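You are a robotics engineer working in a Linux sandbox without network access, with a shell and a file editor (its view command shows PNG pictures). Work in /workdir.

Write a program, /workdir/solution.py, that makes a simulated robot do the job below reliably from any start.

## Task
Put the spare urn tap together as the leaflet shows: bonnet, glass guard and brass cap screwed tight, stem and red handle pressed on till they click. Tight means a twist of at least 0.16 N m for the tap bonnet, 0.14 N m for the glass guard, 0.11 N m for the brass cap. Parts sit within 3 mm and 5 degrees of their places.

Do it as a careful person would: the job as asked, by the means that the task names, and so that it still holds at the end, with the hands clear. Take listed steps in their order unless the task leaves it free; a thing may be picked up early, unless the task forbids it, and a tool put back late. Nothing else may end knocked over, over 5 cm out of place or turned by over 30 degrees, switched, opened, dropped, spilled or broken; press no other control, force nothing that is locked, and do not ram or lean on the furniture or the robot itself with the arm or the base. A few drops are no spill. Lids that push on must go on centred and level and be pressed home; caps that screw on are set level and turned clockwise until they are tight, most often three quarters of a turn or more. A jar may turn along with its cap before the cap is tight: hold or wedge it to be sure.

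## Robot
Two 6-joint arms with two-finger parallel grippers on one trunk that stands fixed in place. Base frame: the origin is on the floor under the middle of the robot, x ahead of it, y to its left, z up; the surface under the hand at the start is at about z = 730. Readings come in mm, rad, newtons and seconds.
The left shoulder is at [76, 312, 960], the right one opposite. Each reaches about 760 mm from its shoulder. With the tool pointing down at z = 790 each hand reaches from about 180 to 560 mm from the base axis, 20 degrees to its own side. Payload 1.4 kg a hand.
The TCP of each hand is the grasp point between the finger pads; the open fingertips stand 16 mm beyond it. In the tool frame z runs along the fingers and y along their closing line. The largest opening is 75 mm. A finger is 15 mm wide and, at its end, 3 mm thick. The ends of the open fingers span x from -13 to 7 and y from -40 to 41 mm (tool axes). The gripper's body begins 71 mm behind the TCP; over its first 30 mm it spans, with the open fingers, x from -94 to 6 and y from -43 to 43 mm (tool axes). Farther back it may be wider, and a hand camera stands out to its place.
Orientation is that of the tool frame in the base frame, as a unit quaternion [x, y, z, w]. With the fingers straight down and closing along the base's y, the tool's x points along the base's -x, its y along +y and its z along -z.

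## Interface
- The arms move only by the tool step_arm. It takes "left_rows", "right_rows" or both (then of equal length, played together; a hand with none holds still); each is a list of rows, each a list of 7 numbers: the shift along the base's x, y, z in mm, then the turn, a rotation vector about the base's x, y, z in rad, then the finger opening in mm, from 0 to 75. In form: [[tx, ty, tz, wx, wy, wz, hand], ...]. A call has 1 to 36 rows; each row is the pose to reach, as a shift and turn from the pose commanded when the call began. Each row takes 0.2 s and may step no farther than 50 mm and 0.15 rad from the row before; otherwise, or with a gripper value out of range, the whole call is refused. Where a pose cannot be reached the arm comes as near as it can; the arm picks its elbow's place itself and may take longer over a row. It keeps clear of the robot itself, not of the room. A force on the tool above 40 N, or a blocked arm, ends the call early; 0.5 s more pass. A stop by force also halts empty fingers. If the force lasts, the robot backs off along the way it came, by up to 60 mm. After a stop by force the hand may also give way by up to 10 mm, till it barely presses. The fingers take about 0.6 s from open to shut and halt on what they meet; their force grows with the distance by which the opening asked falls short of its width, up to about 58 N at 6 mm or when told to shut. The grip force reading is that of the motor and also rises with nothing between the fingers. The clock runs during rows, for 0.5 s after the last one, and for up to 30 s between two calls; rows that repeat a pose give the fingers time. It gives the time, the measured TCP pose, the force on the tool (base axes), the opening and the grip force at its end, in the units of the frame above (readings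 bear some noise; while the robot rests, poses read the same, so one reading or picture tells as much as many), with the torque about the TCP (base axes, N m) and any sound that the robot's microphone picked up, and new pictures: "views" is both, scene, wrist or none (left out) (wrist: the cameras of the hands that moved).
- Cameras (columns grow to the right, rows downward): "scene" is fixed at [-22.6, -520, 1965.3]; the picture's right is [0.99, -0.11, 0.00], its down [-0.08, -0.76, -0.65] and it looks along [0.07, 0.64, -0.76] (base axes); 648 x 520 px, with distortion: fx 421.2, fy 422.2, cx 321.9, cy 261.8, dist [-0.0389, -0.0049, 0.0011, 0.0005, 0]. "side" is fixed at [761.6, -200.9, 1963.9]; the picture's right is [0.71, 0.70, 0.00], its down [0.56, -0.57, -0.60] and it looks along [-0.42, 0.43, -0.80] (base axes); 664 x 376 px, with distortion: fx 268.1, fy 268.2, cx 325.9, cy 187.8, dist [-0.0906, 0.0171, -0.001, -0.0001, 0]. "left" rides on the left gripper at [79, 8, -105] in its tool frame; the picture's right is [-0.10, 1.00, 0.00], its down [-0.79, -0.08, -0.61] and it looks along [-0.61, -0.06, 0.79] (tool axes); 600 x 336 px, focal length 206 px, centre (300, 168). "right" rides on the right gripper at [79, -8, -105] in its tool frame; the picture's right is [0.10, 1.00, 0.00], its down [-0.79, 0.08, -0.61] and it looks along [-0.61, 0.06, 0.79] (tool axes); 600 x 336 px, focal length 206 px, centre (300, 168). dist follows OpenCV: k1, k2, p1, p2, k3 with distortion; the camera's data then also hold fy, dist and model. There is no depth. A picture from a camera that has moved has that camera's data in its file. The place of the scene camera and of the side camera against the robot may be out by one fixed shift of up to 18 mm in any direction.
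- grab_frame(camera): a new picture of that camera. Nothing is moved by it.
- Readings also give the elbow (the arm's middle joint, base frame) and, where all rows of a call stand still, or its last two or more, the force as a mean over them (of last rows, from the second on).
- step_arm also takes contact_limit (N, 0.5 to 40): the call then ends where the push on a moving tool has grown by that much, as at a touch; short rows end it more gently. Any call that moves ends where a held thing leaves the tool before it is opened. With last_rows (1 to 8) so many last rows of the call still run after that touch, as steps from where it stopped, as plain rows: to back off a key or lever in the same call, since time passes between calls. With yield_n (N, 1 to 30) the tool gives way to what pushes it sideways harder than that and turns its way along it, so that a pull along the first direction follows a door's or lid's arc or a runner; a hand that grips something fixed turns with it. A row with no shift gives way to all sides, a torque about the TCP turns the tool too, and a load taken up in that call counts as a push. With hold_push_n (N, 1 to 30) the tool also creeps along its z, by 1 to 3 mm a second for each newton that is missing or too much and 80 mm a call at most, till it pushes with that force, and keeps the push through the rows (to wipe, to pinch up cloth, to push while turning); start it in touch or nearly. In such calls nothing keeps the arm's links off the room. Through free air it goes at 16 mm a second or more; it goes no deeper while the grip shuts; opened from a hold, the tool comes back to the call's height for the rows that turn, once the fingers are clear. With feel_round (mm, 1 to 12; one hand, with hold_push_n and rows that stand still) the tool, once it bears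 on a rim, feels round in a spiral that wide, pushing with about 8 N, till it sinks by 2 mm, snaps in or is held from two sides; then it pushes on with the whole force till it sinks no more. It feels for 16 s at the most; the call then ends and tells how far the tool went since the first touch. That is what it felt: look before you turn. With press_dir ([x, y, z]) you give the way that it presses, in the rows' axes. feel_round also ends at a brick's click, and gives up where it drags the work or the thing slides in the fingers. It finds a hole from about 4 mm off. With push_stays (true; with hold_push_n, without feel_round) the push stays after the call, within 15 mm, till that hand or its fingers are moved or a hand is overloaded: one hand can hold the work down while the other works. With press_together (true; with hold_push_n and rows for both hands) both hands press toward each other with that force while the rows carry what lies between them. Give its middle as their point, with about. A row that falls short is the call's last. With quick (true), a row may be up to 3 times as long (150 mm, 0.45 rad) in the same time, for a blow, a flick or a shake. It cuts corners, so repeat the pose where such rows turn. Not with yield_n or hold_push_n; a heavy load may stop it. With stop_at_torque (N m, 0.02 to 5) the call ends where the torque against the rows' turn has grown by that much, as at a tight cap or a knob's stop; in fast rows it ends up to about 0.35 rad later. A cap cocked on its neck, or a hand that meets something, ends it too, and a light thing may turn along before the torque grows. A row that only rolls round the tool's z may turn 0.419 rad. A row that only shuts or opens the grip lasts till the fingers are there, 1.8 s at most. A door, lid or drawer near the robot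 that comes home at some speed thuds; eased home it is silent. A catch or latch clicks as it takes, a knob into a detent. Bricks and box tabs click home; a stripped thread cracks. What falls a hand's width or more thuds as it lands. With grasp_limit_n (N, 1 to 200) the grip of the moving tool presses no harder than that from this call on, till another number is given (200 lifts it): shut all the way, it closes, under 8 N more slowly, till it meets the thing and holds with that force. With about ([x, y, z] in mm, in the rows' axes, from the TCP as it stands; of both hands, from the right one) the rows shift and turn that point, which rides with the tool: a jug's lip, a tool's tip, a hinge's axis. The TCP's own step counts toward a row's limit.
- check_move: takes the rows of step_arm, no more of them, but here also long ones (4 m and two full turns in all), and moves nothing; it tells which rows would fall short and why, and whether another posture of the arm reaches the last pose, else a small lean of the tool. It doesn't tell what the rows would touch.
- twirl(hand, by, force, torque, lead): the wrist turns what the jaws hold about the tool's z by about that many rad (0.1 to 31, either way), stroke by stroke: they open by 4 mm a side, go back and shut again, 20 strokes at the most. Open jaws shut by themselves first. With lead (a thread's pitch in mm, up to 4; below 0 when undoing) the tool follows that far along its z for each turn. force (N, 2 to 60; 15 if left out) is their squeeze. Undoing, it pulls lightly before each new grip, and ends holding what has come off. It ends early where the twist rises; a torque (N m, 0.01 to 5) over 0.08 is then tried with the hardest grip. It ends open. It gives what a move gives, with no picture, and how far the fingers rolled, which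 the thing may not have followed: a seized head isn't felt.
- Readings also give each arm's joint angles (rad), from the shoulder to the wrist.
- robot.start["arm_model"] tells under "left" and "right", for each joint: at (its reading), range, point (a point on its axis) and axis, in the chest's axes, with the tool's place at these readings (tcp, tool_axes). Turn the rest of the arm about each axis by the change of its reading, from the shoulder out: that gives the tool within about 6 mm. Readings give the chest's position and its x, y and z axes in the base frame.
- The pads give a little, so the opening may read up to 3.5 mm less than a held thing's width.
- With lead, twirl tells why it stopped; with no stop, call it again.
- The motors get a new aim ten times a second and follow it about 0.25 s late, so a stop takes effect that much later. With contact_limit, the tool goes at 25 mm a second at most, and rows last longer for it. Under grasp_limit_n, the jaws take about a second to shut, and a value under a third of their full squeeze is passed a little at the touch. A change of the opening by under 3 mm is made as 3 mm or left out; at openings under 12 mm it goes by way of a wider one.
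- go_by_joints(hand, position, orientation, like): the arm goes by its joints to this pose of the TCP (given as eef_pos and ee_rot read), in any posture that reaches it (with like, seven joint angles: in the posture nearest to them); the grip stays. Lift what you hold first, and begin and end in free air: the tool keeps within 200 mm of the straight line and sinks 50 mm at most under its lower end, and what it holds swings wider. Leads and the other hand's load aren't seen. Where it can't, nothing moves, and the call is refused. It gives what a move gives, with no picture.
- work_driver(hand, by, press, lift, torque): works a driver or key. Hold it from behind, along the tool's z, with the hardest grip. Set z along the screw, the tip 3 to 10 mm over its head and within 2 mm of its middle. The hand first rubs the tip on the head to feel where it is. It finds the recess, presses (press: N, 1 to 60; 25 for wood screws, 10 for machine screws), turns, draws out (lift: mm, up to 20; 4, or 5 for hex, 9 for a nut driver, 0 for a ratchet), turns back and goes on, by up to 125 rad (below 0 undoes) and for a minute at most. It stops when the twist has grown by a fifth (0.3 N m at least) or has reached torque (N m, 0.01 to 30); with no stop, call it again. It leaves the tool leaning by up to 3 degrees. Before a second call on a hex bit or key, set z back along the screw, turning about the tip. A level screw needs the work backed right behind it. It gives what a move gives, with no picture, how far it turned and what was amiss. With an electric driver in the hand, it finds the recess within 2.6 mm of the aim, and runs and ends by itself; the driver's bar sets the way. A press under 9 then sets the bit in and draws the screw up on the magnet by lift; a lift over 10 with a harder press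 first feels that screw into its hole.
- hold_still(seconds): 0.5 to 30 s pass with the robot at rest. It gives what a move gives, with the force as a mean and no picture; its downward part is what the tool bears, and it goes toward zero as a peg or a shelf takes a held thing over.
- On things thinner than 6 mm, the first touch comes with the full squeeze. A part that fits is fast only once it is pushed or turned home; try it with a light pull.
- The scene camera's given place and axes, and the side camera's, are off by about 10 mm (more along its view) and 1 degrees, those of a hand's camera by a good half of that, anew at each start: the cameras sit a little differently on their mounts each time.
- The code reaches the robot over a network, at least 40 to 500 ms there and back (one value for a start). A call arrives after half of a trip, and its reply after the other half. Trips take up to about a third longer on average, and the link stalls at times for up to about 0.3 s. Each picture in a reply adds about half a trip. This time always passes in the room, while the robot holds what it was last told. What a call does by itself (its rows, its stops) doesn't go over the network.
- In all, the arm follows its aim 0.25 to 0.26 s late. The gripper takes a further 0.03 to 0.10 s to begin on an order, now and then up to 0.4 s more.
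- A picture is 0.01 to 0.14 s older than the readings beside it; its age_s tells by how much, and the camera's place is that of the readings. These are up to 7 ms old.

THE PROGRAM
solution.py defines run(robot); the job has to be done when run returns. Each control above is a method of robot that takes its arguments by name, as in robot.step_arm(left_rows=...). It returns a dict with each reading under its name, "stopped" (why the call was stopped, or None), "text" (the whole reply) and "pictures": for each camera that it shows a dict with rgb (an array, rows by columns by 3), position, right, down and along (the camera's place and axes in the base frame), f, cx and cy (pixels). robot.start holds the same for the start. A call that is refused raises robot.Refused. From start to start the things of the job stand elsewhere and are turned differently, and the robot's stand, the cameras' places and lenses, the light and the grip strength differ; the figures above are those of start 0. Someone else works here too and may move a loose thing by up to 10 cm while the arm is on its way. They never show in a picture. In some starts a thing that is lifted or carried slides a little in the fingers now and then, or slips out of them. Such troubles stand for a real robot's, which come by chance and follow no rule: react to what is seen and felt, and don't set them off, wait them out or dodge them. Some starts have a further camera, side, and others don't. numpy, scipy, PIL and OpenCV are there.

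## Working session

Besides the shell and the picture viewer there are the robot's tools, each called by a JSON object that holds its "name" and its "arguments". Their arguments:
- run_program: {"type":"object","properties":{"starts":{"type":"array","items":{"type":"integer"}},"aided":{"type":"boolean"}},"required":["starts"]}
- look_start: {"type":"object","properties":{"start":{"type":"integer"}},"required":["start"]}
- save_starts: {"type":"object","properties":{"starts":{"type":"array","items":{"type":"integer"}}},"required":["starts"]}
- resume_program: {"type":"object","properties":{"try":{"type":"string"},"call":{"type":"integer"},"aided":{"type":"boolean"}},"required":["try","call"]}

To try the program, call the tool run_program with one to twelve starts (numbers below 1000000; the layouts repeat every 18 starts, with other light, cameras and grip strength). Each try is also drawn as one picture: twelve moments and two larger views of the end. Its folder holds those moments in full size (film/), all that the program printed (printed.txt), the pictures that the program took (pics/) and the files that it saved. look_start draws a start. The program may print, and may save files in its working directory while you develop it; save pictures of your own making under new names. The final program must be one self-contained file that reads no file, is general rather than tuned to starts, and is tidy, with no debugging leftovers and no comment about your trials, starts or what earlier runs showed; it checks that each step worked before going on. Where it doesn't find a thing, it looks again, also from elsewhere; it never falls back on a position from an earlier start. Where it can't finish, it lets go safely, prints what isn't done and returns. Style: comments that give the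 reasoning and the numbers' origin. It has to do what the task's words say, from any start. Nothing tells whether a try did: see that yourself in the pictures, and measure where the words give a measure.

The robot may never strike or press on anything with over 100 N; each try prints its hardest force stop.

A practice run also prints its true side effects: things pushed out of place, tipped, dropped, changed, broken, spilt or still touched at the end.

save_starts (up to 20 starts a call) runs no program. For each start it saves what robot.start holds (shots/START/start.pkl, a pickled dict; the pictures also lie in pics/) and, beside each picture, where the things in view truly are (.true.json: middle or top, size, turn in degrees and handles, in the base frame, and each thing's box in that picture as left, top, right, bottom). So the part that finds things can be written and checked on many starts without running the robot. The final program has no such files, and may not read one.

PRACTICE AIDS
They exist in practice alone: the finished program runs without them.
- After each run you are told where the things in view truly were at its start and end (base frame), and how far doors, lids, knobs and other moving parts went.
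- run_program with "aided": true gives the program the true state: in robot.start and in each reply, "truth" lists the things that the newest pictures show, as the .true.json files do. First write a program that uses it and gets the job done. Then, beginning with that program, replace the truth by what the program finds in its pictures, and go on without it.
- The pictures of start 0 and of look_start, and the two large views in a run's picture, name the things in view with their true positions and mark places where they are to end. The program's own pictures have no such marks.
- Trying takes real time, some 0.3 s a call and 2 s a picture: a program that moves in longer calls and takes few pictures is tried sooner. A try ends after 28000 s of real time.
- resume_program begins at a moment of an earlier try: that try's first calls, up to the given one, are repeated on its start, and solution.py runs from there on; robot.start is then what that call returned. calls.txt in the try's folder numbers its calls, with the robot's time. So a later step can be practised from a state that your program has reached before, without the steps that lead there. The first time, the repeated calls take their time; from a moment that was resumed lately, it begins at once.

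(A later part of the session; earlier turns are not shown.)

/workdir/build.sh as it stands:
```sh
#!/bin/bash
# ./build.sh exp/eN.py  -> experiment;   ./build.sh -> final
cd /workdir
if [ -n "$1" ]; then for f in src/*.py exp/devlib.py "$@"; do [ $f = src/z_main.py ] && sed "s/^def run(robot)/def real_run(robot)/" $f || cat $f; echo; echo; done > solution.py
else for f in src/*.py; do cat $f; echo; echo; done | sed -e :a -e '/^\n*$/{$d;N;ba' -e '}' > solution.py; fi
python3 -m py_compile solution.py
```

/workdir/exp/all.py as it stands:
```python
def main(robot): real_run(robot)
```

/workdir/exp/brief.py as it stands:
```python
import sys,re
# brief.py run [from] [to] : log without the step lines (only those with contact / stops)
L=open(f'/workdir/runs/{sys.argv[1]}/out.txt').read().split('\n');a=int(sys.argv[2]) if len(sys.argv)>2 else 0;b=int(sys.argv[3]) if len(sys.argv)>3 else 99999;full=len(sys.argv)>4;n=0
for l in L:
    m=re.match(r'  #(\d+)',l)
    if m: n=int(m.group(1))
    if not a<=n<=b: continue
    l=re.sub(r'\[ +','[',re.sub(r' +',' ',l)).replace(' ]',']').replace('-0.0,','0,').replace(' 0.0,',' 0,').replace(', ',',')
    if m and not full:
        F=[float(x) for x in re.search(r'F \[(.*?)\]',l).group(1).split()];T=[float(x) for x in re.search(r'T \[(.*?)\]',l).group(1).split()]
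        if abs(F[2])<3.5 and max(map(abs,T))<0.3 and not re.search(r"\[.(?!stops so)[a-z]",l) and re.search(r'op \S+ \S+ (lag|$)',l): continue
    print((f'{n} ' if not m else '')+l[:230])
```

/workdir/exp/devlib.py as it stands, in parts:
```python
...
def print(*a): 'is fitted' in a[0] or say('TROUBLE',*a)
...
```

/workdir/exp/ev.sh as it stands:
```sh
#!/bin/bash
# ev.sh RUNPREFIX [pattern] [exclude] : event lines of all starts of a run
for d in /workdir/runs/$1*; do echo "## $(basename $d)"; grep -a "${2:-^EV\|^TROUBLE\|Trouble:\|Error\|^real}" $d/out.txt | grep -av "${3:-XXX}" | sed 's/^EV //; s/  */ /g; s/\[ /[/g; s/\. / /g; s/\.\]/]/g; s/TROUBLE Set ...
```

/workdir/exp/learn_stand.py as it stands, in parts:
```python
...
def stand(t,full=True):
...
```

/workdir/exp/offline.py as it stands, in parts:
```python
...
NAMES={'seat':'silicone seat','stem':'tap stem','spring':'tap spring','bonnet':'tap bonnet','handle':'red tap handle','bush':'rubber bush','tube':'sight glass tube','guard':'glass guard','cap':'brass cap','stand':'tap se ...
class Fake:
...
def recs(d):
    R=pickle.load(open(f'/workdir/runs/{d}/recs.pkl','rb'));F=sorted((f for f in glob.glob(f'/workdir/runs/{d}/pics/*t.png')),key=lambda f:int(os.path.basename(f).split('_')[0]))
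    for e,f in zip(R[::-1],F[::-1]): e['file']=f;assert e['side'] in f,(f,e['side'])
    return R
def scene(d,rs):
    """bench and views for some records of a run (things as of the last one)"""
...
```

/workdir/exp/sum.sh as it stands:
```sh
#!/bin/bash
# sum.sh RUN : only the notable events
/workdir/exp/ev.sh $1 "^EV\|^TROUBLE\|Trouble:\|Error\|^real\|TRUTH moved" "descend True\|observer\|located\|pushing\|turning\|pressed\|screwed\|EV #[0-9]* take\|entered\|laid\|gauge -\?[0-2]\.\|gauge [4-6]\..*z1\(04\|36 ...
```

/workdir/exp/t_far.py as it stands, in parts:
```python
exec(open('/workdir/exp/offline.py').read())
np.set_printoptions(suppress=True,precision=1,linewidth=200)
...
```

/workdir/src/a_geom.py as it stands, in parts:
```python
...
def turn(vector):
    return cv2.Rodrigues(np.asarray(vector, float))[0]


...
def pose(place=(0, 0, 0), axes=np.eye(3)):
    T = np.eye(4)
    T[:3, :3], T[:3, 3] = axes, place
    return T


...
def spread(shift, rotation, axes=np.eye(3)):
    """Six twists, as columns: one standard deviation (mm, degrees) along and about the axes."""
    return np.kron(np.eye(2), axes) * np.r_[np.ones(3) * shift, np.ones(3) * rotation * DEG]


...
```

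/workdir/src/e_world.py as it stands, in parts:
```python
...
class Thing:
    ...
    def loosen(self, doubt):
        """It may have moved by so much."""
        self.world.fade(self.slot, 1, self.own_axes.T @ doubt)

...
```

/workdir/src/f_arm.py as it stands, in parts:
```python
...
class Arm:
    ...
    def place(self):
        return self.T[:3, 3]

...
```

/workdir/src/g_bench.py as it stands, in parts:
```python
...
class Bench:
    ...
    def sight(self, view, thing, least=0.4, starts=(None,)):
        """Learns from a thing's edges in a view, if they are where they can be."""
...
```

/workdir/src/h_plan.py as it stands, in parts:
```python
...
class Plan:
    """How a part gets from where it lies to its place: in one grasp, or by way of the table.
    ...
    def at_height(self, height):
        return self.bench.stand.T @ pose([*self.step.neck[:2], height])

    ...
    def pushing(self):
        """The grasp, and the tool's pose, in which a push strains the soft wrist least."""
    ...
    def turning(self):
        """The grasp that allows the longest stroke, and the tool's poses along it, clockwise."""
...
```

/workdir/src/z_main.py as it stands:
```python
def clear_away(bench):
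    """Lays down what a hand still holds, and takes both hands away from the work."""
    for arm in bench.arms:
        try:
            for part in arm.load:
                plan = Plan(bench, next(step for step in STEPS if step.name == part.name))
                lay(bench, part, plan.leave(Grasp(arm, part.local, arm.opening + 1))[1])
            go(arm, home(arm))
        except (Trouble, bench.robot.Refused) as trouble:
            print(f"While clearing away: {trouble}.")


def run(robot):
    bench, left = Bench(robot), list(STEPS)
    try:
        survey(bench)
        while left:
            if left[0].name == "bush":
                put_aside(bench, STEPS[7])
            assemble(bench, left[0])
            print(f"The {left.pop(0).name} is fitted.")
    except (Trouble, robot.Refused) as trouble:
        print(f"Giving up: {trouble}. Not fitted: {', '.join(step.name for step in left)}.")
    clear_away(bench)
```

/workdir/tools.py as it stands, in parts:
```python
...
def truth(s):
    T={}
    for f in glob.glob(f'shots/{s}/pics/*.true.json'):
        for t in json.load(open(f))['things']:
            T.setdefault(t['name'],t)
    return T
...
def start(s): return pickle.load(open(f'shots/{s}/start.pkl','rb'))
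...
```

```bash
cd /workdir; export OMP_NUM_THREADS=1; cat > exp/t_plan2.py <<'E'
exec(open('/workdir/exp/offline.py').read())
import time
for s in [int(a) for a in sys.argv[1].split(',')]:
    b=Bench(Fake(start(s)));t=[t for t in truth(s) if 'stand' in t['name']][0] if isinstance(truth(s),list) else truth(s)[NAMES['stand']]
    R=turn(t['yaw']*DEG*Z);b.stand.put(pose(np.array(t['centre'])-R@[0,3,46],R),spread(.1,.1))
    out=[]
    for st in STEPS:
        pl=Plan(b,st);p=pl.part;o=f'{st.name[:3]} {pl.final.min():.1f}'
        p.put(pl.at_height(st.home+6*(st.finish=='screw')),spread(1,1),b.stand)
        try:
            if st.finish=='screw': g,tools=pl.turning();o+=f' t{len(tools)}'
            if st.finish=='click': pl.pushing()
        except Trouble as e: o+=' FAIL'
        out.append(o);p.put(pl.at_height(st.home),spread(1,1),b.stand)
    print(s,b.stand.place[:2].round(),t['yaw'],' | '.join(out),flush=True)
E
(python3 exp/t_plan2.py 0,1,2,3,4,5,6,7,8 > /tmp/o1 2>&1 & python3 exp/t_plan2.py 9,10,11,12,13,14,15,16,17 > /tmp/o2 2>&1; wait); cat /tmp/o1 /tmp/o2
```

```text
0 [517.  12.] 4.0 sea 2.3 | ste 0.7 | spr 0.7 | bon 0.8 t12 | han 0.9 | bus 1.9 | tub 0.8 | gua 1.0 t12 | cap 0.9 t12
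1 [552.  44.] 113.0 sea 2.7 | ste 0.9 | spr 0.8 | bon 1.0 t12 | han 1.3 | bus 1.9 | tub 0.8 | gua 1.0 t12 | cap 0.9 t12
2 [511. -37.] -180.0 sea 2.4 | ste 0.7 | spr 0.7 | bon 0.8 t12 | han 1.0 | bus 1.8 | tub 0.7 | gua 0.9 t12 | cap 0.8 t12
3 [512. 102.] 24.0 sea 2.2 | ste 0.6 | spr 0.6 | bon 0.8 t12 | han 0.9 | bus 1.8 | tub 0.6 | gua 0.8 t12 | cap 0.7 t12
4 [564. -66.] 175.0 sea 2.6 | ste 0.9 | spr 0.8 | bon 1.0 t12 | han 1.2 | bus 1.9 | tub 0.8 | gua 1.0 t12 | cap 0.9 t12
5 [516. 129.] 130.0 sea 2.1 | ste 0.6 | spr 0.6 | bon 0.7 t12 | han 0.8 | bus 1.8 | tub 0.6 | gua 0.8 t12 | cap 0.7 t12
6 [529. -25.] -97.0 sea 2.2 | ste 0.6 | spr 0.6 | bon 0.8 t12 | han 0.9 | bus 2.9 | tub 0.9 | gua 1.2 t12 | cap 1.0 t12
7 [555.  35.] 54.0 sea 2.8 | ste 1.0 | spr 1.0 | bon 1.1 t12 | han 1.1 | bus 2.0 | tub 0.8 | gua 1.0 t12 | cap 0.9 t12
8 [516.  36.] -2.0 sea 2.4 | ste 0.7 | spr 0.7 | bon 0.9 t12 | han 1.0 | bus 1.8 | tub 0.7 | gua 0.9 t12 | cap 0.8 t12
9 [610.  89.] 167.0 sea 2.7 | ste 0.9 | spr 0.9 | bon 1.0 t12 | han 1.0 | bus 2.5 | tub 1.0 | gua 1.3 t11 | cap 1.1 t11
10 [539.  24.] 32.0 sea 2.6 | ste 0.9 | spr 0.8 | bon 1.0 t12 | han 1.0 | bus 2.0 | tub 0.8 | gua 1.0 t12 | cap 0.9 t12
11 [564. -45.] -32.0 sea 2.3 | ste 0.7 | spr 0.7 | bon 0.8 t12 | han 0.9 | bus 2.5 | tub 1.0 | gua 1.4 t10 | cap 1.1 t12
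12 [509.  84.] -109.0 sea 2.0 | ste 0.5 | spr 0.5 | bon 0.6 t12 | han 0.6 | bus 2.3 | tub 0.7 | gua 0.9 t12 | cap 0.8 t12
13 [478.  38.] -157.0 sea 1.9 | ste 0.5 | spr 0.5 | bon 0.6 t12 | han 0.7 | bus 1.9 | tub 0.7 | gua 1.0 t12 | cap 0.8 t12
14 [533.   0.] -146.0 sea 2.3 | ste 0.7 | spr 0.6 | bon 0.8 t12 | han 0.8 | bus 2.2 | tub 0.9 | gua 1.1 t10 | cap 1.0 t12
15 [539. -76.] -125.0 sea 2.1 | ste 0.6 | spr 0.6 | bon 0.7 t12 | han 0.8 | bus 2.5 | tub 0.8 | gua 1.0 t12 | cap 0.9 t12
16 [511.  48.] -119.0 sea 2.0 | ste 0.5 | spr 0.5 | bon 0.6 t12 | han 0.6 | bus 2.5 | tub 0.8 | gua 1.0 t12 | cap 0.9 t12
17 [540. -15.] -179.0 sea 2.4 | ste 0.8 | spr 0.8 | bon 0.9 t12 | han 1.0 | bus 1.9 | tub 0.8 | gua 1.1 t12 | cap 0.9 t12
```

```bash
cd /workdir; ./build.sh exp/all.py
```

```text
(no output)
```

{"name": "run_program", "arguments": {"starts": [3,5,8,9,10,11], "aided": true}}

```text
start 3: the program ran to its end; ended at 1841 s after 1346 calls; force stops 0; side effects: none; picture: runs/023_start3/film.png
truly, at the start (base frame, mm): tap service stand middle [511.0, 105.0, 776.0], turned 24.0 degrees; silicone seat middle [559.0, 245.0, 752.0], turned -73.0 degrees; rubber bush middle [523.0, -130.0, 745.0], turned -70.0 degrees; sight glass tube middle [523.0, -190.0, 783.0], turned -90.0 degrees; tap stem middle [532.0, 347.0, 745.0], turned -157.0 degrees; tap bonnet middle [661.0, 279.0, 758.0], turned 31.0 degrees; red tap handle middle [481.0, 352.0, 745.0], turned 123.0 degrees; glass guard middle [666.0, -88.0, 750.0], turned 154.0 degrees; brass cap middle [616.0, -196.0, 746.0], turned -145.0 degrees; first tap parts board middle [568.0, 300.0, 740.0], turned -90.0 degrees
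truly, at the end (base frame, mm): tap service stand middle [424.0, 185.0, 776.0], turned -23.0 degrees; sight glass tube middle [430.0, 200.0, 862.0], turned -43.0 degrees; tap bonnet middle [409.0, 150.0, 828.0], turned -50.0 degrees; red tap handle middle [409.0, 150.0, 877.0], turned -88.0 degrees; glass guard middle [430.0, 200.0, 860.0], turned 111.0 degrees; brass cap middle [430.0, 200.0, 906.0], turned -102.0 degrees; first tap parts board middle [577.0, 320.0, 740.0], turned -97.0 degrees; second tap parts board middle [568.0, -150.0, 744.0], turned -90.0 degrees

start 5: the program ran to its end; ended at 1553 s after 1079 calls; force stops 0; side effects: none; picture: runs/023_start5/film.png
truly, at the start (base frame, mm): tap service stand middle [514.0, 127.0, 776.0], turned 130.0 degrees; silicone seat middle [510.0, 397.0, 752.0], turned -143.0 degrees; tap spring middle [470.0, 439.0, 738.0], turned 168.0 degrees; rubber bush middle [542.0, -144.0, 745.0], turned 34.0 degrees; sight glass tube middle [478.0, -137.0, 783.0], turned -89.0 degrees; tap stem middle [491.0, 269.0, 745.0], turned 25.0 degrees; tap bonnet middle [411.0, 389.0, 755.0], turned -126.0 degrees; red tap handle middle [571.0, 348.0, 745.0], turned -91.0 degrees; glass guard middle [438.0, -127.0, 750.0], turned -32.0 degrees; brass cap middle [454.0, -52.0, 746.0], turned -99.0 degrees; first tap parts board middle [521.0, 337.0, 740.0], turned -91.0 degrees; second tap parts board middle [522.0, -96.0, 744.0], turned -89.0 degrees
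truly, at the end (base frame, mm): tap service stand middle [514.0, 126.0, 776.0], turned 131.0 degrees; sight glass tube middle [501.0, 116.0, 862.0], turned -69.0 degrees; tap bonnet middle [543.0, 151.0, 828.0], turned 123.0 degrees; red tap handle middle [542.0, 151.0, 877.0], turned 131.0 degrees; glass guard middle [502.0, 116.0, 860.0], turned 175.0 degrees; brass cap middle [502.0, 116.0, 906.0], turned -95.0 degrees; first tap parts board middle [521.0, 335.0, 740.0], turned -91.0 degrees; second tap parts board middle [525.0, -98.0, 744.0], turned -89.0 degrees

start 8: the program ran to its end; ended at 1798 s after 1114 calls; force stops 0; side effects: none; picture: runs/023_start8/film.png
truly, at the start (base frame, mm): tap service stand middle [516.0, 39.0, 776.0], turned -2.0 degrees; silicone seat middle [491.0, 360.0, 741.0], turned -179.0 degrees; tap spring middle [427.0, 298.0, 746.0], turned 77.0 degrees; rubber bush middle [473.0, -137.0, 745.0], turned 77.0 degrees; sight glass tube middle [473.0, -240.0, 783.0], turned -90.0 degrees; tap stem middle [411.0, 328.0, 737.0], turned -45.0 degrees; tap bonnet middle [577.0, 327.0, 758.0], turned 84.0 degrees; red tap handle middle [481.0, 256.0, 745.0], turned 38.0 degrees; glass guard middle [607.0, -267.0, 751.0], turned -42.0 degrees; brass cap middle [561.0, -191.0, 746.0], turned -78.0 degrees; second tap parts board middle [518.0, -200.0, 744.0], turned -90.0 degrees; first tap parts board middle [518.0, 250.0, 740.0], turned -90.0 degrees
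truly, at the end (base frame, mm): tap service stand middle [516.0, 39.0, 776.0], turned -2.0 degrees; sight glass tube middle [516.0, 55.0, 862.0], turned -75.0 degrees; tap bonnet middle [515.0, 1.0, 828.0], turned 30.0 degrees; red tap handle middle [515.0, 1.0, 877.0], turned 177.0 degrees; glass guard middle [517.0, 55.0, 860.0], turned 134.0 degrees; brass cap middle [517.0, 55.0, 906.0], turned -50.0 degrees; first tap parts board middle [518.0, 250.0, 740.0], turned -90.0 degrees; second tap parts board middle [518.0, -200.0, 744.0], turned -90.0 degrees

start 9: the program ran to its end; ended at 1668 s after 1161 calls; force stops 0; side effects: none; picture: runs/023_start9/film.png
truly, at the start (base frame, mm): tap service stand middle [609.0, 86.0, 776.0], turned 167.0 degrees; silicone seat middle [482.0, 300.0, 752.0], turned -112.0 degrees; tap spring middle [564.0, 359.0, 746.0], turned 28.0 degrees; rubber bush middle [546.0, -107.0, 745.0], turned 22.0 degrees; sight glass tube middle [523.0, -190.0, 783.0], turned -90.0 degrees; tap stem middle [626.0, 389.0, 745.0], turned 149.0 degrees; tap bonnet middle [565.0, 313.0, 758.0], turned -57.0 degrees; red tap handle middle [520.0, 263.0, 745.0], turned -45.0 degrees; glass guard middle [481.0, -134.0, 750.0], turned 76.0 degrees; brass cap middle [549.0, -60.0, 743.0], turned 112.0 degrees; first tap parts board middle [571.0, 319.0, 740.0], turned -80.0 degrees
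truly, at the end (base frame, mm): tap service stand middle [605.0, 39.0, 776.0], turned -161.0 degrees; tap bonnet middle [592.0, 75.0, 828.0], turned -36.0 degrees; red tap handle middle [593.0, 75.0, 877.0], turned -155.0 degrees; glass guard middle [610.0, 24.0, 860.0], turned 174.0 degrees; brass cap middle [610.0, 24.0, 906.0], turned -26.0 degrees; first tap parts board middle [573.0, 321.0, 740.0], turned -80.0 degrees; second tap parts board middle [568.0, -150.0, 744.0], turned -90.0 degrees

start 10: the program ran to its end; ended at 1548 s after 1158 calls; force stops 0; side effects: none; picture: runs/023_start10/film.png
truly, at the start (base frame, mm): tap service stand middle [537.0, 27.0, 776.0], turned 32.0 degrees; silicone seat middle [500.0, 183.0, 752.0], turned -45.0 degrees; tap spring middle [574.0, 300.0, 746.0], turned 26.0 degrees; rubber bush middle [543.0, -289.0, 741.0], turned 6.0 degrees; sight glass tube middle [529.0, -240.0, 783.0], turned -90.0 degrees; tap stem middle [672.0, 289.0, 743.0], turned -15.0 degrees; tap bonnet middle [635.0, 246.0, 758.0], turned -180.0 degrees; red tap handle middle [549.0, 187.0, 745.0], turned 30.0 degrees; glass guard middle [533.0, -172.0, 752.0], turned -27.0 degrees; brass cap middle [487.0, -271.0, 746.0], turned 154.0 degrees; first tap parts board middle [568.0, 250.0, 740.0], turned -90.0 degrees
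truly, at the end (base frame, mm):

start 11: the program ran to its end; ended at 1604 s after 1191 calls; force stops 0; side effects: tap guard is still touched; picture: runs/023_start11/film.png
truly, at the start (base frame, mm): tap service stand middle [566.0, -42.0, 776.0], turned -32.0 degrees; silicone seat middle [591.0, 271.0, 752.0], turned -75.0 degrees; tap spring middle [493.0, 259.0, 746.0], turned -91.0 degrees; rubber bush middle [543.0, -316.0, 745.0], turned -84.0 degrees; sight glass tube middle [476.0, -297.0, 783.0], turned -85.0 degrees; tap stem middle [544.0, 237.0, 745.0], turned -67.0 degrees; tap bonnet middle [515.0, 127.0, 758.0], turned -104.0 degrees; red tap handle middle [585.0, 222.0, 745.0], turned 128.0 degrees; glass guard middle [610.0, -272.0, 752.0], turned 79.0 degrees; brass cap middle [544.0, -232.0, 746.0], turned -121.0 degrees; first tap parts board middle [512.0, 201.0, 740.0], turned -87.0 degrees; second tap parts board middle [517.0, -253.0, 744.0], turned -85.0 degrees
truly, at the end (base frame, mm): tap service stand middle [565.0, -42.0, 776.0], turned -32.0 degrees; silicone seat middle [545.0, -73.0, 810.0], turned -105.0 degrees; sight glass tube middle [574.0, -28.0, 862.0], turned -47.0 degrees; tap stem middle [545.0, -73.0, 835.0], turned -148.0 degrees; tap bonnet middle [545.0, -74.0, 828.0], turned -113.0 degrees; red tap handle middle [545.0, -73.0, 877.0], turned 147.0 degrees; glass guard middle [572.0, -28.0, 871.0], turned -165.0 degrees; brass cap middle [545.0, -232.0, 746.0], turned -121.0 degrees; first tap parts board middle [514.0, 200.0, 740.0], turned -87.0 degrees; second tap parts board middle [517.0, -253.0, 744.0], turned -85.0 degrees; tap leaflet middle [778.0, 301.0, 863.0], turned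 -78.0 degrees
```

```bash
cd /workdir; exp/sum.sh 023
```

```text
## 023_start10
= sea ste
 TRUTH moved tap stem [303.0, -173.0, 739.0] [301.0, -177.0, 737.0] tilt 97
= spr bon han asi
 TRUTH moved glass guard [304.0, 170.0, 745.0] [308.0, 168.0, 744.0] tilt 92
= bus
!! the bush slipped out of the hand.
TROUBLE Giving up: the bush could not be brought to its place Not fitted: bush, tube, guard, cap.
real 1308 cpu 213 MB 326
## 023_start11
= sea ste spr
!! the spring slipped out of the hand.
= bon han
#606 descend False h158.8 gate160.3 until145.0
= asi
 TRUTH moved glass guard [608.0, -271.0, 752.0] [612.0, -272.0, 752.0] tilt 93
= bus tub gua
!! the guard does not go into its place.
      6 !! the left arm has no free way.
TROUBLE Giving up: the left arm has no free way Not fitted: guard, cap.
TROUBLE While clearing away: the left arm has no free way.
real 1719 cpu 193 MB 324
## 023_start3
= sea ste spr bon han
 TRUTH moved red tap handle [482.0, 355.0, 745.0] [486.0, 357.0, 745.0] tilt 94
= asi
 TRUTH moved tap service stand [511.0, 105.0, 776.0] [448.0, 170.0, 776.0] tilt 0
 TRUTH moved glass guard [309.0, 177.0, 777.0] [297.0, 198.0, 744.0] tilt 92
= bus
#566 descend False h111.0 gate98.2 until94.7
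#579 descend False h108.8 gate98.2 until94.7
#592 descend False h108.4 gate98.2 until94.7
#604 descend False h108.6 gate98.2 until94.7
#614 descend False h108.9 gate98.2 until94.7
#626 descend False h108.8 gate98.2 until94.7
#636 descend False h107.8 gate98.2 until94.7
#648 descend False h109.9 gate98.2 until94.7
#660 descend False h108.9 gate98.2 until94.7
#669 descend False h108.3 gate98.2 until94.7
#678 descend False h108.6 gate98.2 until94.7
#687 descend False h108.2 gate98.2 until94.7
!! the bush does not go into its place.
 TRUTH moved tap service stand [448.0, 170.0, 776.0] [450.0, 174.0, 776.0] tilt 0
 TRUTH moved tap service stand [450.0, 174.0, 776.0] [424.0, 134.0, 776.0] tilt 0
 TRUTH moved tap service stand [424.0, 134.0, 776.0] [422.0, 200.0, 776.0] tilt 0
 TRUTH moved first tap parts board [572.0, 306.0, 740.0] [577.0, 320.0, 740.0] tilt 0
 TRUTH moved tap service stand [422.0, 200.0, 776.0] [424.0, 185.0, 776.0] tilt 0
 TRUTH moved rubber bush [503.0, 117.0, 825.0] [503.0, 117.0, 737.0] tilt 0
#797 gauge None true(99,-48,z7 yaw-57 tilt0)
!! the bush is not on its neck.
#877 descend False h96.1 gate98.2 until94.5
#892 descend False h96.4 gate98.2 until94.5
#912 descend False h95.7 gate98.2 until94.5
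= tub gua cap
real 1806 cpu 208 MB 376
## 023_start5
= sea
#92 descend False h95.4 gate97.3 until91.6
#106 descend False h98.9 gate97.3 until91.6
#121 descend False h97.4 gate97.3 until91.6
= ste spr bon han asi bus tub gua cap
real 1586 cpu 158 MB 330
## 023_start8
= sea ste spr bon han asi bus
#638 descend False h95.9 gate98.2 until95.9
= tub gua cap
real 1770 cpu 161 MB 324
## 023_start9
= sea ste spr bon han asi
!! the guard slipped out of the hand.
= bus tub gua
 TRUTH moved tap service stand [610.0, 81.0, 776.0] [612.0, 76.0, 776.0] tilt 0
 TRUTH moved tap service stand [612.0, 76.0, 776.0] [613.0, 68.0, 776.0] tilt 0
 TRUTH moved tap service stand [613.0, 68.0, 776.0] [606.0, 54.0, 776.0] tilt 0
 TRUTH moved tap service stand [603.0, 54.0, 776.0] [597.0, 45.0, 776.0] tilt 0
 TRUTH moved tap service stand [597.0, 45.0, 776.0] [589.0, 50.0, 781.0] tilt 4
 TRUTH moved tap service stand [587.0, 53.0, 784.0] [580.0, 53.0, 781.0] tilt 4
 TRUTH moved tap service stand [580.0, 53.0, 781.0] [604.0, 42.0, 776.0] tilt 0
#1004 gauge None true(-1,-0,z131 yaw91 tilt0)
= cap
real 1707 cpu 152 MB 327
```

```bash
cd /workdir; grep -a -n "TRUTH moved tap serv" runs/023_start3/out.txt | head -3; grep -a "^EV\|TRUTH" runs/023_start3/out.txt | sed -n '/===== aside/,/#579/p' | cut -c1-130; N=$(grep -a -B3 "TRUTH moved tap service stand \[511" runs/023_start3/out.txt | grep -ao "#[0-9]*" | tail -1 | tr -d '#'); python3 exp/brief.py 023_start3 $((N-6)) $((N+3)) full | cut -c1-170
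```

```text
599:    TRUTH moved tap service stand [511.0, 105.0, 776.0] [448.0, 170.0, 776.0] tilt 0
805:    TRUTH moved tap service stand [448.0, 170.0, 776.0] [450.0, 174.0, 776.0] tilt 0
819:    TRUTH moved tap service stand [450.0, 174.0, 776.0] [424.0, 134.0, 776.0] tilt 0
EV ===== aside
EV #503 located [667. -93. 751.] [ 0.9 -1.7 -0.1] tilt90:90 z20
EV #503 take r a-45 [-5.  0. 15.] w25 cost6.6
    TRUTH moved tap service stand [511.0, 105.0, 776.0] [448.0, 170.0, 776.0] tilt 0
    TRUTH moved silicone seat [526.0, 70.0, 810.0] [433.0, 135.0, 810.0] tilt 0
    TRUTH moved tap stem [526.0, 70.0, 835.0] [433.0, 135.0, 835.0] tilt 0
    TRUTH moved tap bonnet [526.0, 70.0, 828.0] [433.0, 134.0, 828.0] tilt 0
    TRUTH moved red tap handle [526.0, 70.0, 877.0] [433.0, 135.0, 877.0] tilt 0
    TRUTH moved glass guard [309.0, 177.0, 777.0] [297.0, 198.0, 744.0] tilt 92
EV #529 laid
EV ===== bush
EV #533 located [ 523. -134.  745.] [-62.7  63.9  -0.8] tilt1:0 z15
EV #533 take l a45 [ 3.  0. 18.] w20 cost3.5
EV #555 observer 223 l a44 [ 2.  0. 17.] w17
EV #566 descend False h111.0 gate98.2 until94.7
EV #579 descend False h108.8 gate98.2 until94.7
 #516 t725 step r (1,[1.1,0.1,0.7,0,0,0,33.1]) p [662.7 -96.9 757.8] F [-7.4 -1.4 2.3] T [0.04 -0.05 -0.01] op 33.0 0.1 lag [1.1 1.7 1.5 0.4 -0.2 0.2]
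 #517 t726 step r (1,[-0.7,-0.7,-0.1,0,0,0,33.1]) p [662.3 -97.5 757.7] F [5.2 -0.2 0.6] T [0.16 0. -0.02] op 33.0 0.0 lag [1.4 1.8 1.5 0.4 -0.2 0.2]
 #518 t728 step r (1,[0.0,0,0,0,0,0,0.0]) {'grasp_limit_n': 35} p [662.7 -97.6 757.9] F [0.4 0. 0.6] T [0.02 -0.02 -0.01] op 23.9 31.6 lag [1.8 1.7 1.7 0.4 -0.3 0.1]
 #519 t729 step r (5,[1.9,1.6,36.5,0,0,0,0.0]) p [662. -96.9 788.1] F [4.4 1.5 -3.3] T [0. -0.01 -0.02] op 23.9 31.6 lag [-0.7 0.8 -4.6 -0. 0.3 0.2]
519  sight r guard sup0.76 seen0.88 moved [0. -0.3 -0.7 0.2 -0.1 0.1] err [1.2 -1.9 -0.3] tilt89:90 z49
 #521 t732 step r (28,[-362.6,256.1,-18.0,0,0,0.5,0.0]) p [661.9 -96.1 903.9] F [1.1 0.5 -1.8] T [0.02 -0.04 0.] op 23.9 31.8 ['right hand out of reach,approached as far 
 #522 t737 step r (24,[-361.3,253.8,-129.8,0,0,0.5,0.0]) p [308.2 163.2 783.1] F [-0.6 -5. 5.6] T [-0.1 -0.05 0.03] op 23.7 28.9 lag [7.6 5.5 9. 1.7 -2.3 -0.]
522  TRUTH moved tap service stand [511.0,105.0,776.0] [448.0,170.0,776.0] tilt 0
522  TRUTH moved silicone seat [526.0,70.0,810.0] [433.0,135.0,810.0] tilt 0
522  TRUTH moved tap stem [526.0,70.0,835.0] [433.0,135.0,835.0] tilt 0
522  TRUTH moved tap bonnet [526.0,70.0,828.0] [433.0,134.0,828.0] tilt 0
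522  TRUTH moved red tap handle [526.0,70.0,877.0] [433.0,135.0,877.0] tilt 0
522  sight r guard sup0.25 seen0.74 moved [0. -0.2 -0.4 6.6 -0.1 1.3] err [-64.5 69. -4.1] tilt98:149 z48
 #524 t738 step r (1,[0.0,0,-3.9,0,0,0,0.0]) p [308.5 165.5 781.9] F [-0.5 -2.8 7.7] T [-0.24 -0.05 -0.03] op 23.7 29.3 lag [0.3 2.3 2.7 0.5 -0.3 0.]
 #525 t739 step r (1,[0.0,0,1.5,0,0,0,0.0]) p [308.5 165.7 782.4] F [0.5 -1. 6.] T [-0.16 -0.1 0.] op 23.7 29.4 lag [0.3 2.5 1.7 0.4 -0.2 0.2]
```

```bash
cd /workdir; grep -a "#52[12] " runs/023_start3/out.txt | cut -c150-900; ls runs/023_start3/film; python3 -c "
from PIL import Image
im=Image.open('runs/023_start3/film.png');print(im.size)"
```

```text
ight hand out of reach, approached as far as the arm can: row 6 (row 6: the arm is stretched; short by 22.0 mm and 0.0 rad)'] lag [ 361.7 -254.5  129.2   -1.3   -2.5  -26.1]
ag [ 7.6  5.5  9.   1.7 -2.3 -0. ]
00_0s.png
01_39s.png
02_128s.png
03_194s.png
04_299s.png
05_416s.png
06_646s.png
07_889s.png
08_1097s.png
09_1282s.png
10_1581s.png
11_1841s.png
(1280, 1000)
```

View /workdir/runs/023_start3/film.png

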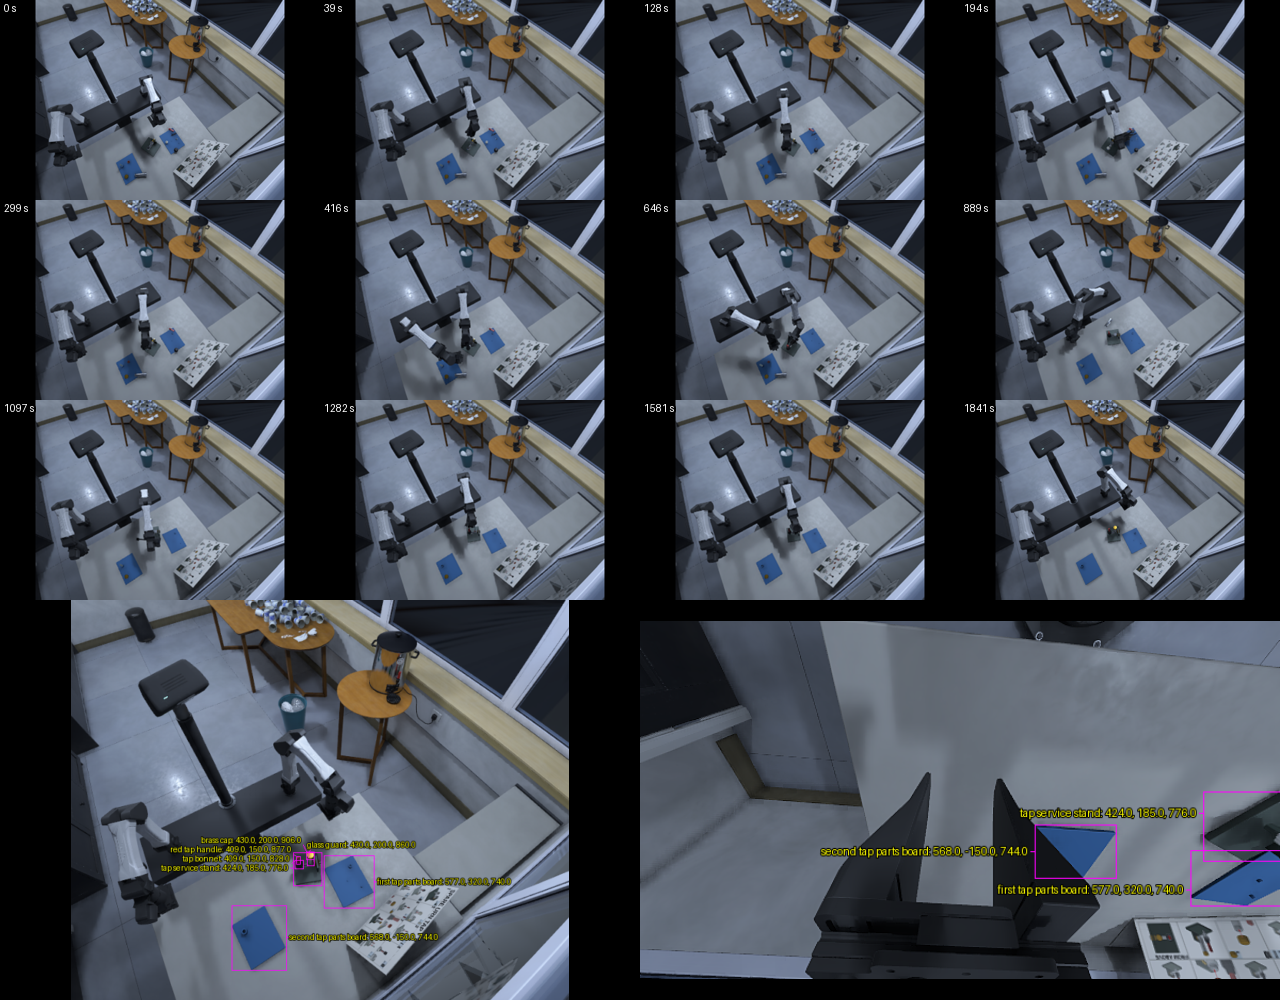

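```bash
cd /workdir; export OMP_NUM_THREADS=1; cat > exp/t_stand.py <<'E'
exec(open('/workdir/exp/offline.py').read())
d=sys.argv[1];a,z=int(sys.argv[2]),int(sys.argv[3]);R=[e for e in recs(d) if a<=e['n']<=z]
out=[]
for e in R[::int(sys.argv[4]) if len(sys.argv)>4 else 1]:
    b,(v,)=scene(d,[e]);b.stand.loosen(spread(.5,.2));f=b.sight(v,b.stand,least=2)
    out.append(f"{e['n']}{e['side'][0]}:{f.support:.2f}/{f.seen:.2f}")
print(' '.join(out))
E
python3 exp/t_stand.py 023_start3 480 600; python3 exp/t_stand.py 023_start5 50 1100 3
```

```text
497r:0.49/0.46 499r:0.00/0.00 501r:0.00/0.00 503r:0.00/0.00 505r:0.69/0.86 507r:0.64/0.84 512r:0.66/0.93 520r:0.68/0.89 523r:0.00/0.00 531r:0.01/0.27 533r:0.02/0.30 536l:0.00/0.00 538l:0.00/0.00 544l:0.00/0.00 550l:0.00/0.00 552l:0.01/0.62 556r:0.01/0.40 557l:0.01/0.62 559r:0.01/0.37 560l:0.00/0.62 567r:0.01/0.37 568l:0.03/0.63 571r:0.01/0.38 572l:0.01/0.66 580r:0.02/0.40 581l:0.02/0.68 584r:0.01/0.40 585l:0.02/0.64 593r:0.01/0.38 594l:0.02/0.67 597r:0.02/0.40 598l:0.01/0.66
50l:0.58/0.55 56l:0.61/0.13 71l:0.72/0.64 84r:0.66/0.25 94l:0.73/0.64 107r:0.59/0.28 113l:0.67/0.68 125r:0.60/0.31 132l:0.66/0.68 149r:0.61/0.24 157l:0.51/0.60 163l:0.84/0.21 179l:0.00/0.00 190r:0.00/0.00 216l:0.49/0.46 224l:0.75/0.59 249l:0.00/0.00 260l:0.00/0.00 275r:0.00/0.00 281l:0.00/0.00 307l:0.70/0.48 315l:0.00/0.00 329l:0.00/0.00 337l:0.00/0.00 363r:0.00/0.00 369l:0.00/0.00 391l:0.63/0.44 404l:0.00/0.00 486l:0.57/0.50 496l:0.26/0.13 511r:0.00/0.00 518l:0.00/0.00 539l:0.56/0.41 551l:0.00/0.00 575r:0.58/0.90 581r:0.54/0.33 598r:0.57/0.46 613r:0.66/0.44 629r:0.58/0.34 636r:0.71/0.49 652l:0.39/0.42 659r:0.80/0.16 666l:0.00/0.00 680l:0.76/0.27 691r:0.62/0.50 706l:0.77/0.35 715l:0.72/0.84 721l:0.67/0.19 738l:0.00/0.00 749r:0.00/0.00 783l:0.42/0.25 805r:0.00/0.00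 813l:0.00/0.00 830l:0.00/0.00 841l:0.00/0.00 924r:0.71/0.44 931l:0.49/0.21 947l:0.80/0.30 956r:0.00/0.00 980l:0.79/0.33 988l:0.91/0.32
```

```bash
cd /workdir; grep -a "^EV\|TRUTH\|TROUBLE" runs/023_start9/out.txt | sed -n '/===== guard/,/===== cap/p' | grep -v "moved [rsg]\|moved tap [bs][opt][nre]" | cut -c1-130; grep -a "^EV\|TRUTH\|TROUBLE" runs/023_start10/out.txt | sed -n '/===== bush/,$p' | sed 's/  */ /g' | cut -c1-100 | head -30
```

```text
EV ===== guard
EV #762 located [301. 175. 744.] [-1.7  0.1 -0.6] tilt93:92 z14
EV #762 take l a60 [ 3.  0. 11.] w25 cost2.0
EV #784 observer 222 l a60 [ 3. -0. 10.] w25
EV #829 descend True h145.3 gate225.3 until143.7
EV #831 entered h145.1 true(1,2,z141 yaw-25 tilt3)
EV #842 descend False h140.1 gate139.7 until130.0
EV #860 descend False h139.5 gate139.7 until130.0
EV #879 descend False h138.6 gate139.7 until130.0
EV #906 descend True h135.8 gate139.7 until130.0
EV #908 entered h136.1 true(0,0,z136 yaw-25 tilt0)
EV #911 gauge 6.0 true(0,0,z136 yaw-25 tilt0)
EV #911 turning r a75 [3. 0. 9.] w25 11
    TRUTH moved tap service stand [610.0, 81.0, 776.0] [612.0, 76.0, 776.0] tilt 0
    TRUTH moved tap service stand [612.0, 76.0, 776.0] [613.0, 68.0, 776.0] tilt 0
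    TRUTH moved tap service stand [613.0, 68.0, 776.0] [606.0, 54.0, 776.0] tilt 0
    TRUTH moved tap service stand [603.0, 54.0, 776.0] [597.0, 45.0, 776.0] tilt 0
    TRUTH moved tap service stand [597.0, 45.0, 776.0] [589.0, 50.0, 781.0] tilt 4
    TRUTH moved tap service stand [587.0, 53.0, 784.0] [580.0, 53.0, 781.0] tilt 4
    TRUTH moved tap service stand [580.0, 53.0, 781.0] [604.0, 42.0, 776.0] tilt 0
EV #998 screwed
EV #1004 gauge None true(-1,-0,z131 yaw91 tilt0)
EV ===== cap
EV ===== bush
EV #602 located [ 542. -291. 741.] [-0.6 -1.7 -0.7] tilt34:34 z11
EV #602 take r a38 [ 2. 0. 16.] w20 cost3.3
TROUBLE Setback: the bush slipped out of the hand.
EV #627 located [296. -15. 737.] [-1.8 0.4 -1.5] tilt178:180 z7
EV #627 take l a-169 [-2. 0. 13.] w19 cost0.2
EV #656 laid
EV #660 located [302. 1. 736.] [-1.6 0.9 -2. ] tilt179:180 z7
EV #660 take r a-169 [-2. 0. 13.] w19 cost0.2
EV #688 laid
EV #695 located [302. 1. 737.] [-1.7 0.6 -0.9] tilt178:180 z7
EV #695 take r a-169 [-2. 0. 13.] w19 cost0.2
EV #727 laid
EV #733 located [305. 5. 737.] [-1.2 0.4 -1.3] tilt179:180 z7
EV #733 take l a-169 [-2. 0. 13.] w19 cost0.2
EV #762 laid
EV #767 located [303. -0. 737.] [-1.4 0.2 -0.8] tilt178:180 z7
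EV #767 take l a-169 [-2. 0. 13.] w19 cost0.2
EV #797 laid
EV #802 located [302. -7. 737.] [-1.8 0.1 -0.7] tilt180:180 z7
EV #802 take l a-169 [-2. 0. 13.] w19 cost0.2
EV #832 laid
EV #837 located [301. -7. 737.] [-1.7 0.2 -1.1] tilt179:180 z7
EV #837 take l a-169 [-2. 0. 13.] w19 cost0.2
EV #865 laid
EV #870 located [301. -8. 737.] [-1.4 0.1 -1. ] tilt179:180 z7
EV #870 take l a-169 [-2. 0. 13.] w19 cost0.2
EV #900 laid
EV #905 located [300. -7. 737.] [-1.2 0.3 -0.8] tilt179:180 z7
EV #905 take l a-169 [-2. 0. 13.] w19 cost0.2
```

```bash
cd /workdir; python3 exp/brief.py 023_start9 911 955 full | grep -av "sight\|TRUTH moved [rsg]\|moved tap [bs][opt][nre]" | sed "s/{'grasp_limit_n': [0-9]*}//; s/{'stop_at_torque': 0.25}//; s/t1[0-9]* step//" | cut -c1-165
```

```text
 #912  l (21,[-301.5,311.6,-9.4,0.2,1.1,0.4,32.7]) p [276. 381.8 927.] F [-0.1 0.9 1.] T [0. 0.04 -0.04] op 32.7 0.0 lag [1.3 -0.8 -0.5 0.2 -0.3 -0.]
 #913  r (12,[-27.5,93.7,-61.3,0.3,-0.2,0.9,33.1]) p [604.5 49.5 910.3] F [4.3 0.9 1.] T [0.01 0.08 -0.03] op 32.9 0.0 lag [-0.1 0.7 0.6 -0.1 0.2 -0.3]
 #915  r (3,[0.9,9.6,-18.7,0,0,0,33.1]) p [605.6 57.6 892.3] F [-6.7 -2.9 0.7] T [0.01 0.01 0.] op 32.9 0.0 lag [0.1 -0.9 1.4 -0.1 0.2 0.3]
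 #917  r (1,[-0.3,1.9,-3.5,0,0,0,33.1]) p [605.1 59.6 888.6] F [-8.1 -3.4 0.4] T [0.01 0.01 0.04] op 32.9 0.0 lag [-0.1 -0.8 1.2 -0. 0. 0.4]
 #918  r (1,[0,1.9,-3.2,0,0,0,33.1]) p [604.3 61.7 885.9] F [-1.8 -0.6 0.9] T [0.01 0.04 0.03] op 32.9 0.0 lag [-0.9 -0.5 1.6 -0.2 0. 0.5]
 #919  r (1,[0.6,1.7,-3.9,0,0,0,33.1]) p [605.3 62.7 882.7] F [1.5 -0.2 1.2] T [-0.01 -0.01 0.02] op 32.9 0.0 lag [-0.5 -1.3 2.4 0.2 -0.3 0.3]
 #920  r (1,[-0.6,2.7,-4.1,0,0,0,33.1]) p [605.2 66.3 878.8] F [3.3 1.2 1.1] T [-0.05 0.05 0.03] op 32.9 0.0 lag [0.1 -0.3 2.5 0.3 -0.2 0.5]
 #921  r (1,[-0.4,-0.9,-0.1,0,0,0,33.1]) p [605.2 65.2 877.] F [3.8 0.7 0.3] T [0. -0.01 0.02] op 32.9 0.1 lag [0.5 -0.5 0.8 0.2 0.1 0.4]
 #922  r (1,[-0.4,0.2,1.7,0,0,0,33.1]) p [603.5 65.8 875.] F [6.8 2.7 -1.8] T [0.02 0.03 0.04] op 32.9 0.1 lag [-0.8 -0.1 -2.9 -0.2 0.5 0.2]
 #924  r (1,[0.9,2.0,0.4,0,0,0,33.1]) p [606.6 67.7 880.] F [2.5 0.8 1.1] T [-0.05 0.06 0.02] op 32.9 0.0 lag [1.4 -0.2 1.7 -0.1 -0.2 -0.1]
 #925  r (2,[-2.0,0.1,-4.6,0,0,0,33.1]) p [604.1 67. 874.4] F [1.6 0.1 1.7] T [-0.05 0.03 0.01] op 32.9 0.0 lag [0.9 -1. 0.7 -0. -0.2 -0.2]
 #926  r (1,[0.6,0.8,1.0,0,0,0,33.1]) p [605. 68.3 876.7] F [-6.2 -2.8 1.] T [0.01 -0.01 -0.01] op 32.9 0.2 lag [1.2 -0.5 2. 0.2 -0.5 -0.1]
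 #927  r (1,[0.0,0,0,0,0,0,0.0])  p [604. 68.4 875.7] F [-6.7 -3.2 -0.2] T [-0.13 -0.04 0.05] op 24.2 32.5 lag [0.2 -0.4 1. 0.2 0. 0.3]
 #928  r (1,[-3.8,-4.6,-16.2,0,0.1,0,0.0]) p [604. 68.1 873.6] F [-4.6 -2. 4.9] T [0.19 -0.05 -0.09] op 24.2 32.1 lag [4. 3.8 15.1 2.4 -2.9 1.5]
 #929  r (20,[-8.9,8.9,2.7,-0.1,-0.1,-1.7,0.0])  p [595.9 74.3 876.3] F [-6. -5.5 5.7] T [0.18 -0.19 0.03] op 24.2 32.4 lag [4.8 1.1 15. 2.2 -3.2 -1.3]
 #930  r (2,[6.8,2.6,16.3,0,-0.1,0,0.0]) p [596.9 73.3 878.2] F [-9.6 -7.8 0.7] T [0.35 -0.06 0.06] op 24.2 32.3 lag [-1. -2.5 0.7 -0.1 -0.1 -0.5]
 #931  r (1,[0.0,0,0,0,0,0,33.1])  p [596.7 73.2 878.7] F [0.3 0. -0.6] T [0. 0.02 -0.04] op 33.1 0.0 lag [-1.2 -2.6 1.2 -0.1 -0.3 -0.6]
 #932  r (17,[6.8,-7.0,-3.5,0,0,1.8,33.1]) p [604.9 69.6 874.9] F [-6.7 -1.7 2.1] T [-0.04 -0.01 -0.08] op 33.1 0.0 lag [0.2 0.8 0.9 -0. -0.1 -0.5]
 #933  r (1,[0.0,0,0,0,0,0,0.0])  p [606. 70. 875.3] F [-7.4 -1.8 1.] T [-0.05 -0.14 -0.03] op 23.7 34.0 lag [1.3 1.2 1.3 0. -0.2 -0.2]
 #934  r (1,[-3.8,-4.6,-16.2,0,0.1,0,0.0]) p [605.6 70.2 873.6] F [0.6 0.8 5.9] T [0.2 0.25 0.01] op 23.7 33.9 lag [4.7 6. 15.8 2.1 -3.2 1.]
 #935  r (20,[-9.0,8.9,2.7,-0.1,-0.1,-1.7,0.0])  p [598.3 74.8 876.7] F [-1.6 -4.5 3.8] T [-0.08 -0.11 0.08] op 23.7 34.4 lag [6.3 1.7 16.1 2.4 -3.1 -0.4]
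 #936  r (2,[5.9,2.6,16.4,0,-0.1,0,0.0]) p [598.7 75.2 878.6] F [5.8 2.1 1.4] T [-0.04 0.27 0.08] op 23.7 34.1 lag [0.8 -0.5 1.7 0.2 -0.2 -0.1]
 #937  r (1,[0.0,0,0,0,0,0,33.1])  p [599. 75. 878.7] F [-2.7 -2.8 0.] T [0.01 0.01 -0.01] op 33.6 0.0 lag [1.1 -0.7 1.8 0.2 -0.2 0.]
 #938  r (17,[6.9,-6.9,-3.5,0,0,1.7,33.1]) p [606.9 68.8 874.5] F [-9.6 -2.3 1.2] T [0.02 -0.1 -0.03] op 33.6 0.0 lag [2.2 0. 1. -0. -0.1 -0.2]
 #939  r (1,[0.0,0,0,0,0,0,0.0])  p [605.4 69.4 872.1] F [-0.5 0.4 0.2] T [0.04 -0.05 0.02] op 24.2 31.8 lag [0.7 0.6 -1.4 -0. 0. -0.1]
 #940  r (1,[-3.8,-4.6,-16.2,0,0.1,0,0.0]) p [605.7 68.5 869.6] F [-4. -0.6 3.5] T [0.19 0.01 0.04] op 24.2 32.0 lag [4.8 4.3 12.3 1.8 -2.8 1.2]
 #941  r (20,[-9.0,8.9,2.7,-0.1,-0.1,-1.7,0.0])  p [597.7 74.5 872.8] F [-3.7 -6.2 3.4] T [0.2 -0.23 0.04] op 24.2 32.0 lag [5.8 1.4 12.8 2.3 -2.4 -1.1]
 #942  r (2,[5.9,2.7,16.4,0,-0.1,0,0.0]) p [598.4 73.7 874.5] F [0.4 0.3 1.9] T [0.2 0.2 0.08] op 24.2 32.5 lag [0.5 -2.1 -1.9 0. 0.2 -0.3]
 #943  r (1,[0.0,0,0,0,0,0,33.1])  p [599.3 74.4 876.] F [-0.6 -0.8 -0.1] T [-0.04 -0.02 -0.01] op 33.1 0.1 lag [1.4 -1.4 -0.4 0.2 0.1 -0.1]
 #944  r (17,[6.9,-7.0,-3.5,0,0,1.8,33.1]) p [607. 68.7 874.2] F [-8.7 -3.5 0.9] T [-0.02 0. -0.01] op 33.1 0.1 lag [2.3 -0.1 1.3 0.1 -0.3 -0.4]
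 #945  r (1,[0.0,0,0,0,0,0,0.0])  p [605.6 69.8 874.4] F [-5.5 -1.5 0.4] T [0.2 0.02 0.08] op 24.2 33.3 lag [0.9 1. 1.5 0.2 -0.3 0.3]
 #946  r (1,[-3.8,-4.6,-16.2,0,0.1,0,0.0]) p [606.1 68.9 872.6] F [7.2 2.9 6.] T [-0.07 0.22 0.] op 24.2 33.8 lag [5.2 4.7 15.9 2.4 -3.2 1.2]
 #947  r (20,[-9.0,8.9,2.7,-0.1,-0.1,-1.7,0.0])  p [598.3 74.1 874.8] F [-2.8 -5.2 5.4] T [0.02 0. 0.05] op 24.2 33.6 lag [6.4 1. 15.3 2.3 -3.2 -0.9]
 #948  r (2,[5.9,2.7,16.4,0,-0.1,0,0.0]) p [599. 74. 876.7] F [-6.1 -7.8 0.4] T [0.22 0.04 0.08] op 24.2 33.1 lag [1.1 -1.8 0.8 -0.1 -0.4 -0.4]
 #949  r (1,[0.0,0,0,0,0,0,33.1])  p [598.9 74.2 877.5] F [-2. -2.4 -0.6] T [-0.03 -0.01 0.02] op 32.9 0.0 lag [1. -1.6 1.6 -0. -0.5 -0.3]
 #950  r (17,[6.9,-7.0,-3.5,0,0,1.8,33.1]) p [606. 69.1 874.3] F [-5.7 -2.3 0.5] T [-0.01 -0.01 -0.09] op 32.9 0.0 lag [1.3 0.3 2. 0.2 0. -0.1]
 #951  r (1,[0.0,0,0,0,0,0,0.0])  p [606. 69.2 874.7] F [-5.4 -2.3 -0.3] T [0.19 -0.03 -0.02] op 23.7 34.2 lag [1.3 0.4 2.4 0.4 -0.2 -0.1]
 #952  r (1,[-3.8,-4.6,-16.2,0,0.1,0,0.0]) p [605.6 69.3 872.5] F [2.5 1.4 5.2] T [0.1 0.23 -0.03] op 23.7 34.2 lag [4.7 5.1 16.3 2.2 -3.2 1.2]
 #953  r (20,[-9.0,8.9,2.7,-0.1,-0.1,-1.7,0.0])  p [598.9 74. 875.1] F [-3.4 -6. 3.7] T [0.01 -0.2 0.06] op 23.7 33.8 lag [7. 0.9 16.2 2.3 -3.2 -0.9]
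 #954  r (2,[5.9,2.7,16.4,0,-0.1,0,0.0]) p [599.5 73.5 877.4] F [0.9 1.3 1.3] T [-0.01 0.19 0.] op 23.7 33.0 lag [1.6 -2.3 2.1 0. -0.6 -0.4]
 #955  r (1,[0.0,0,0,0,0,0,33.1])  p [599.6 73.1 877.5] F [-0.6 0.2 1.] T [0. 0. 0.01] op 33.6 0.1 lag [1.7 -2.7 2.2 0. -0.5 -0.4]
```

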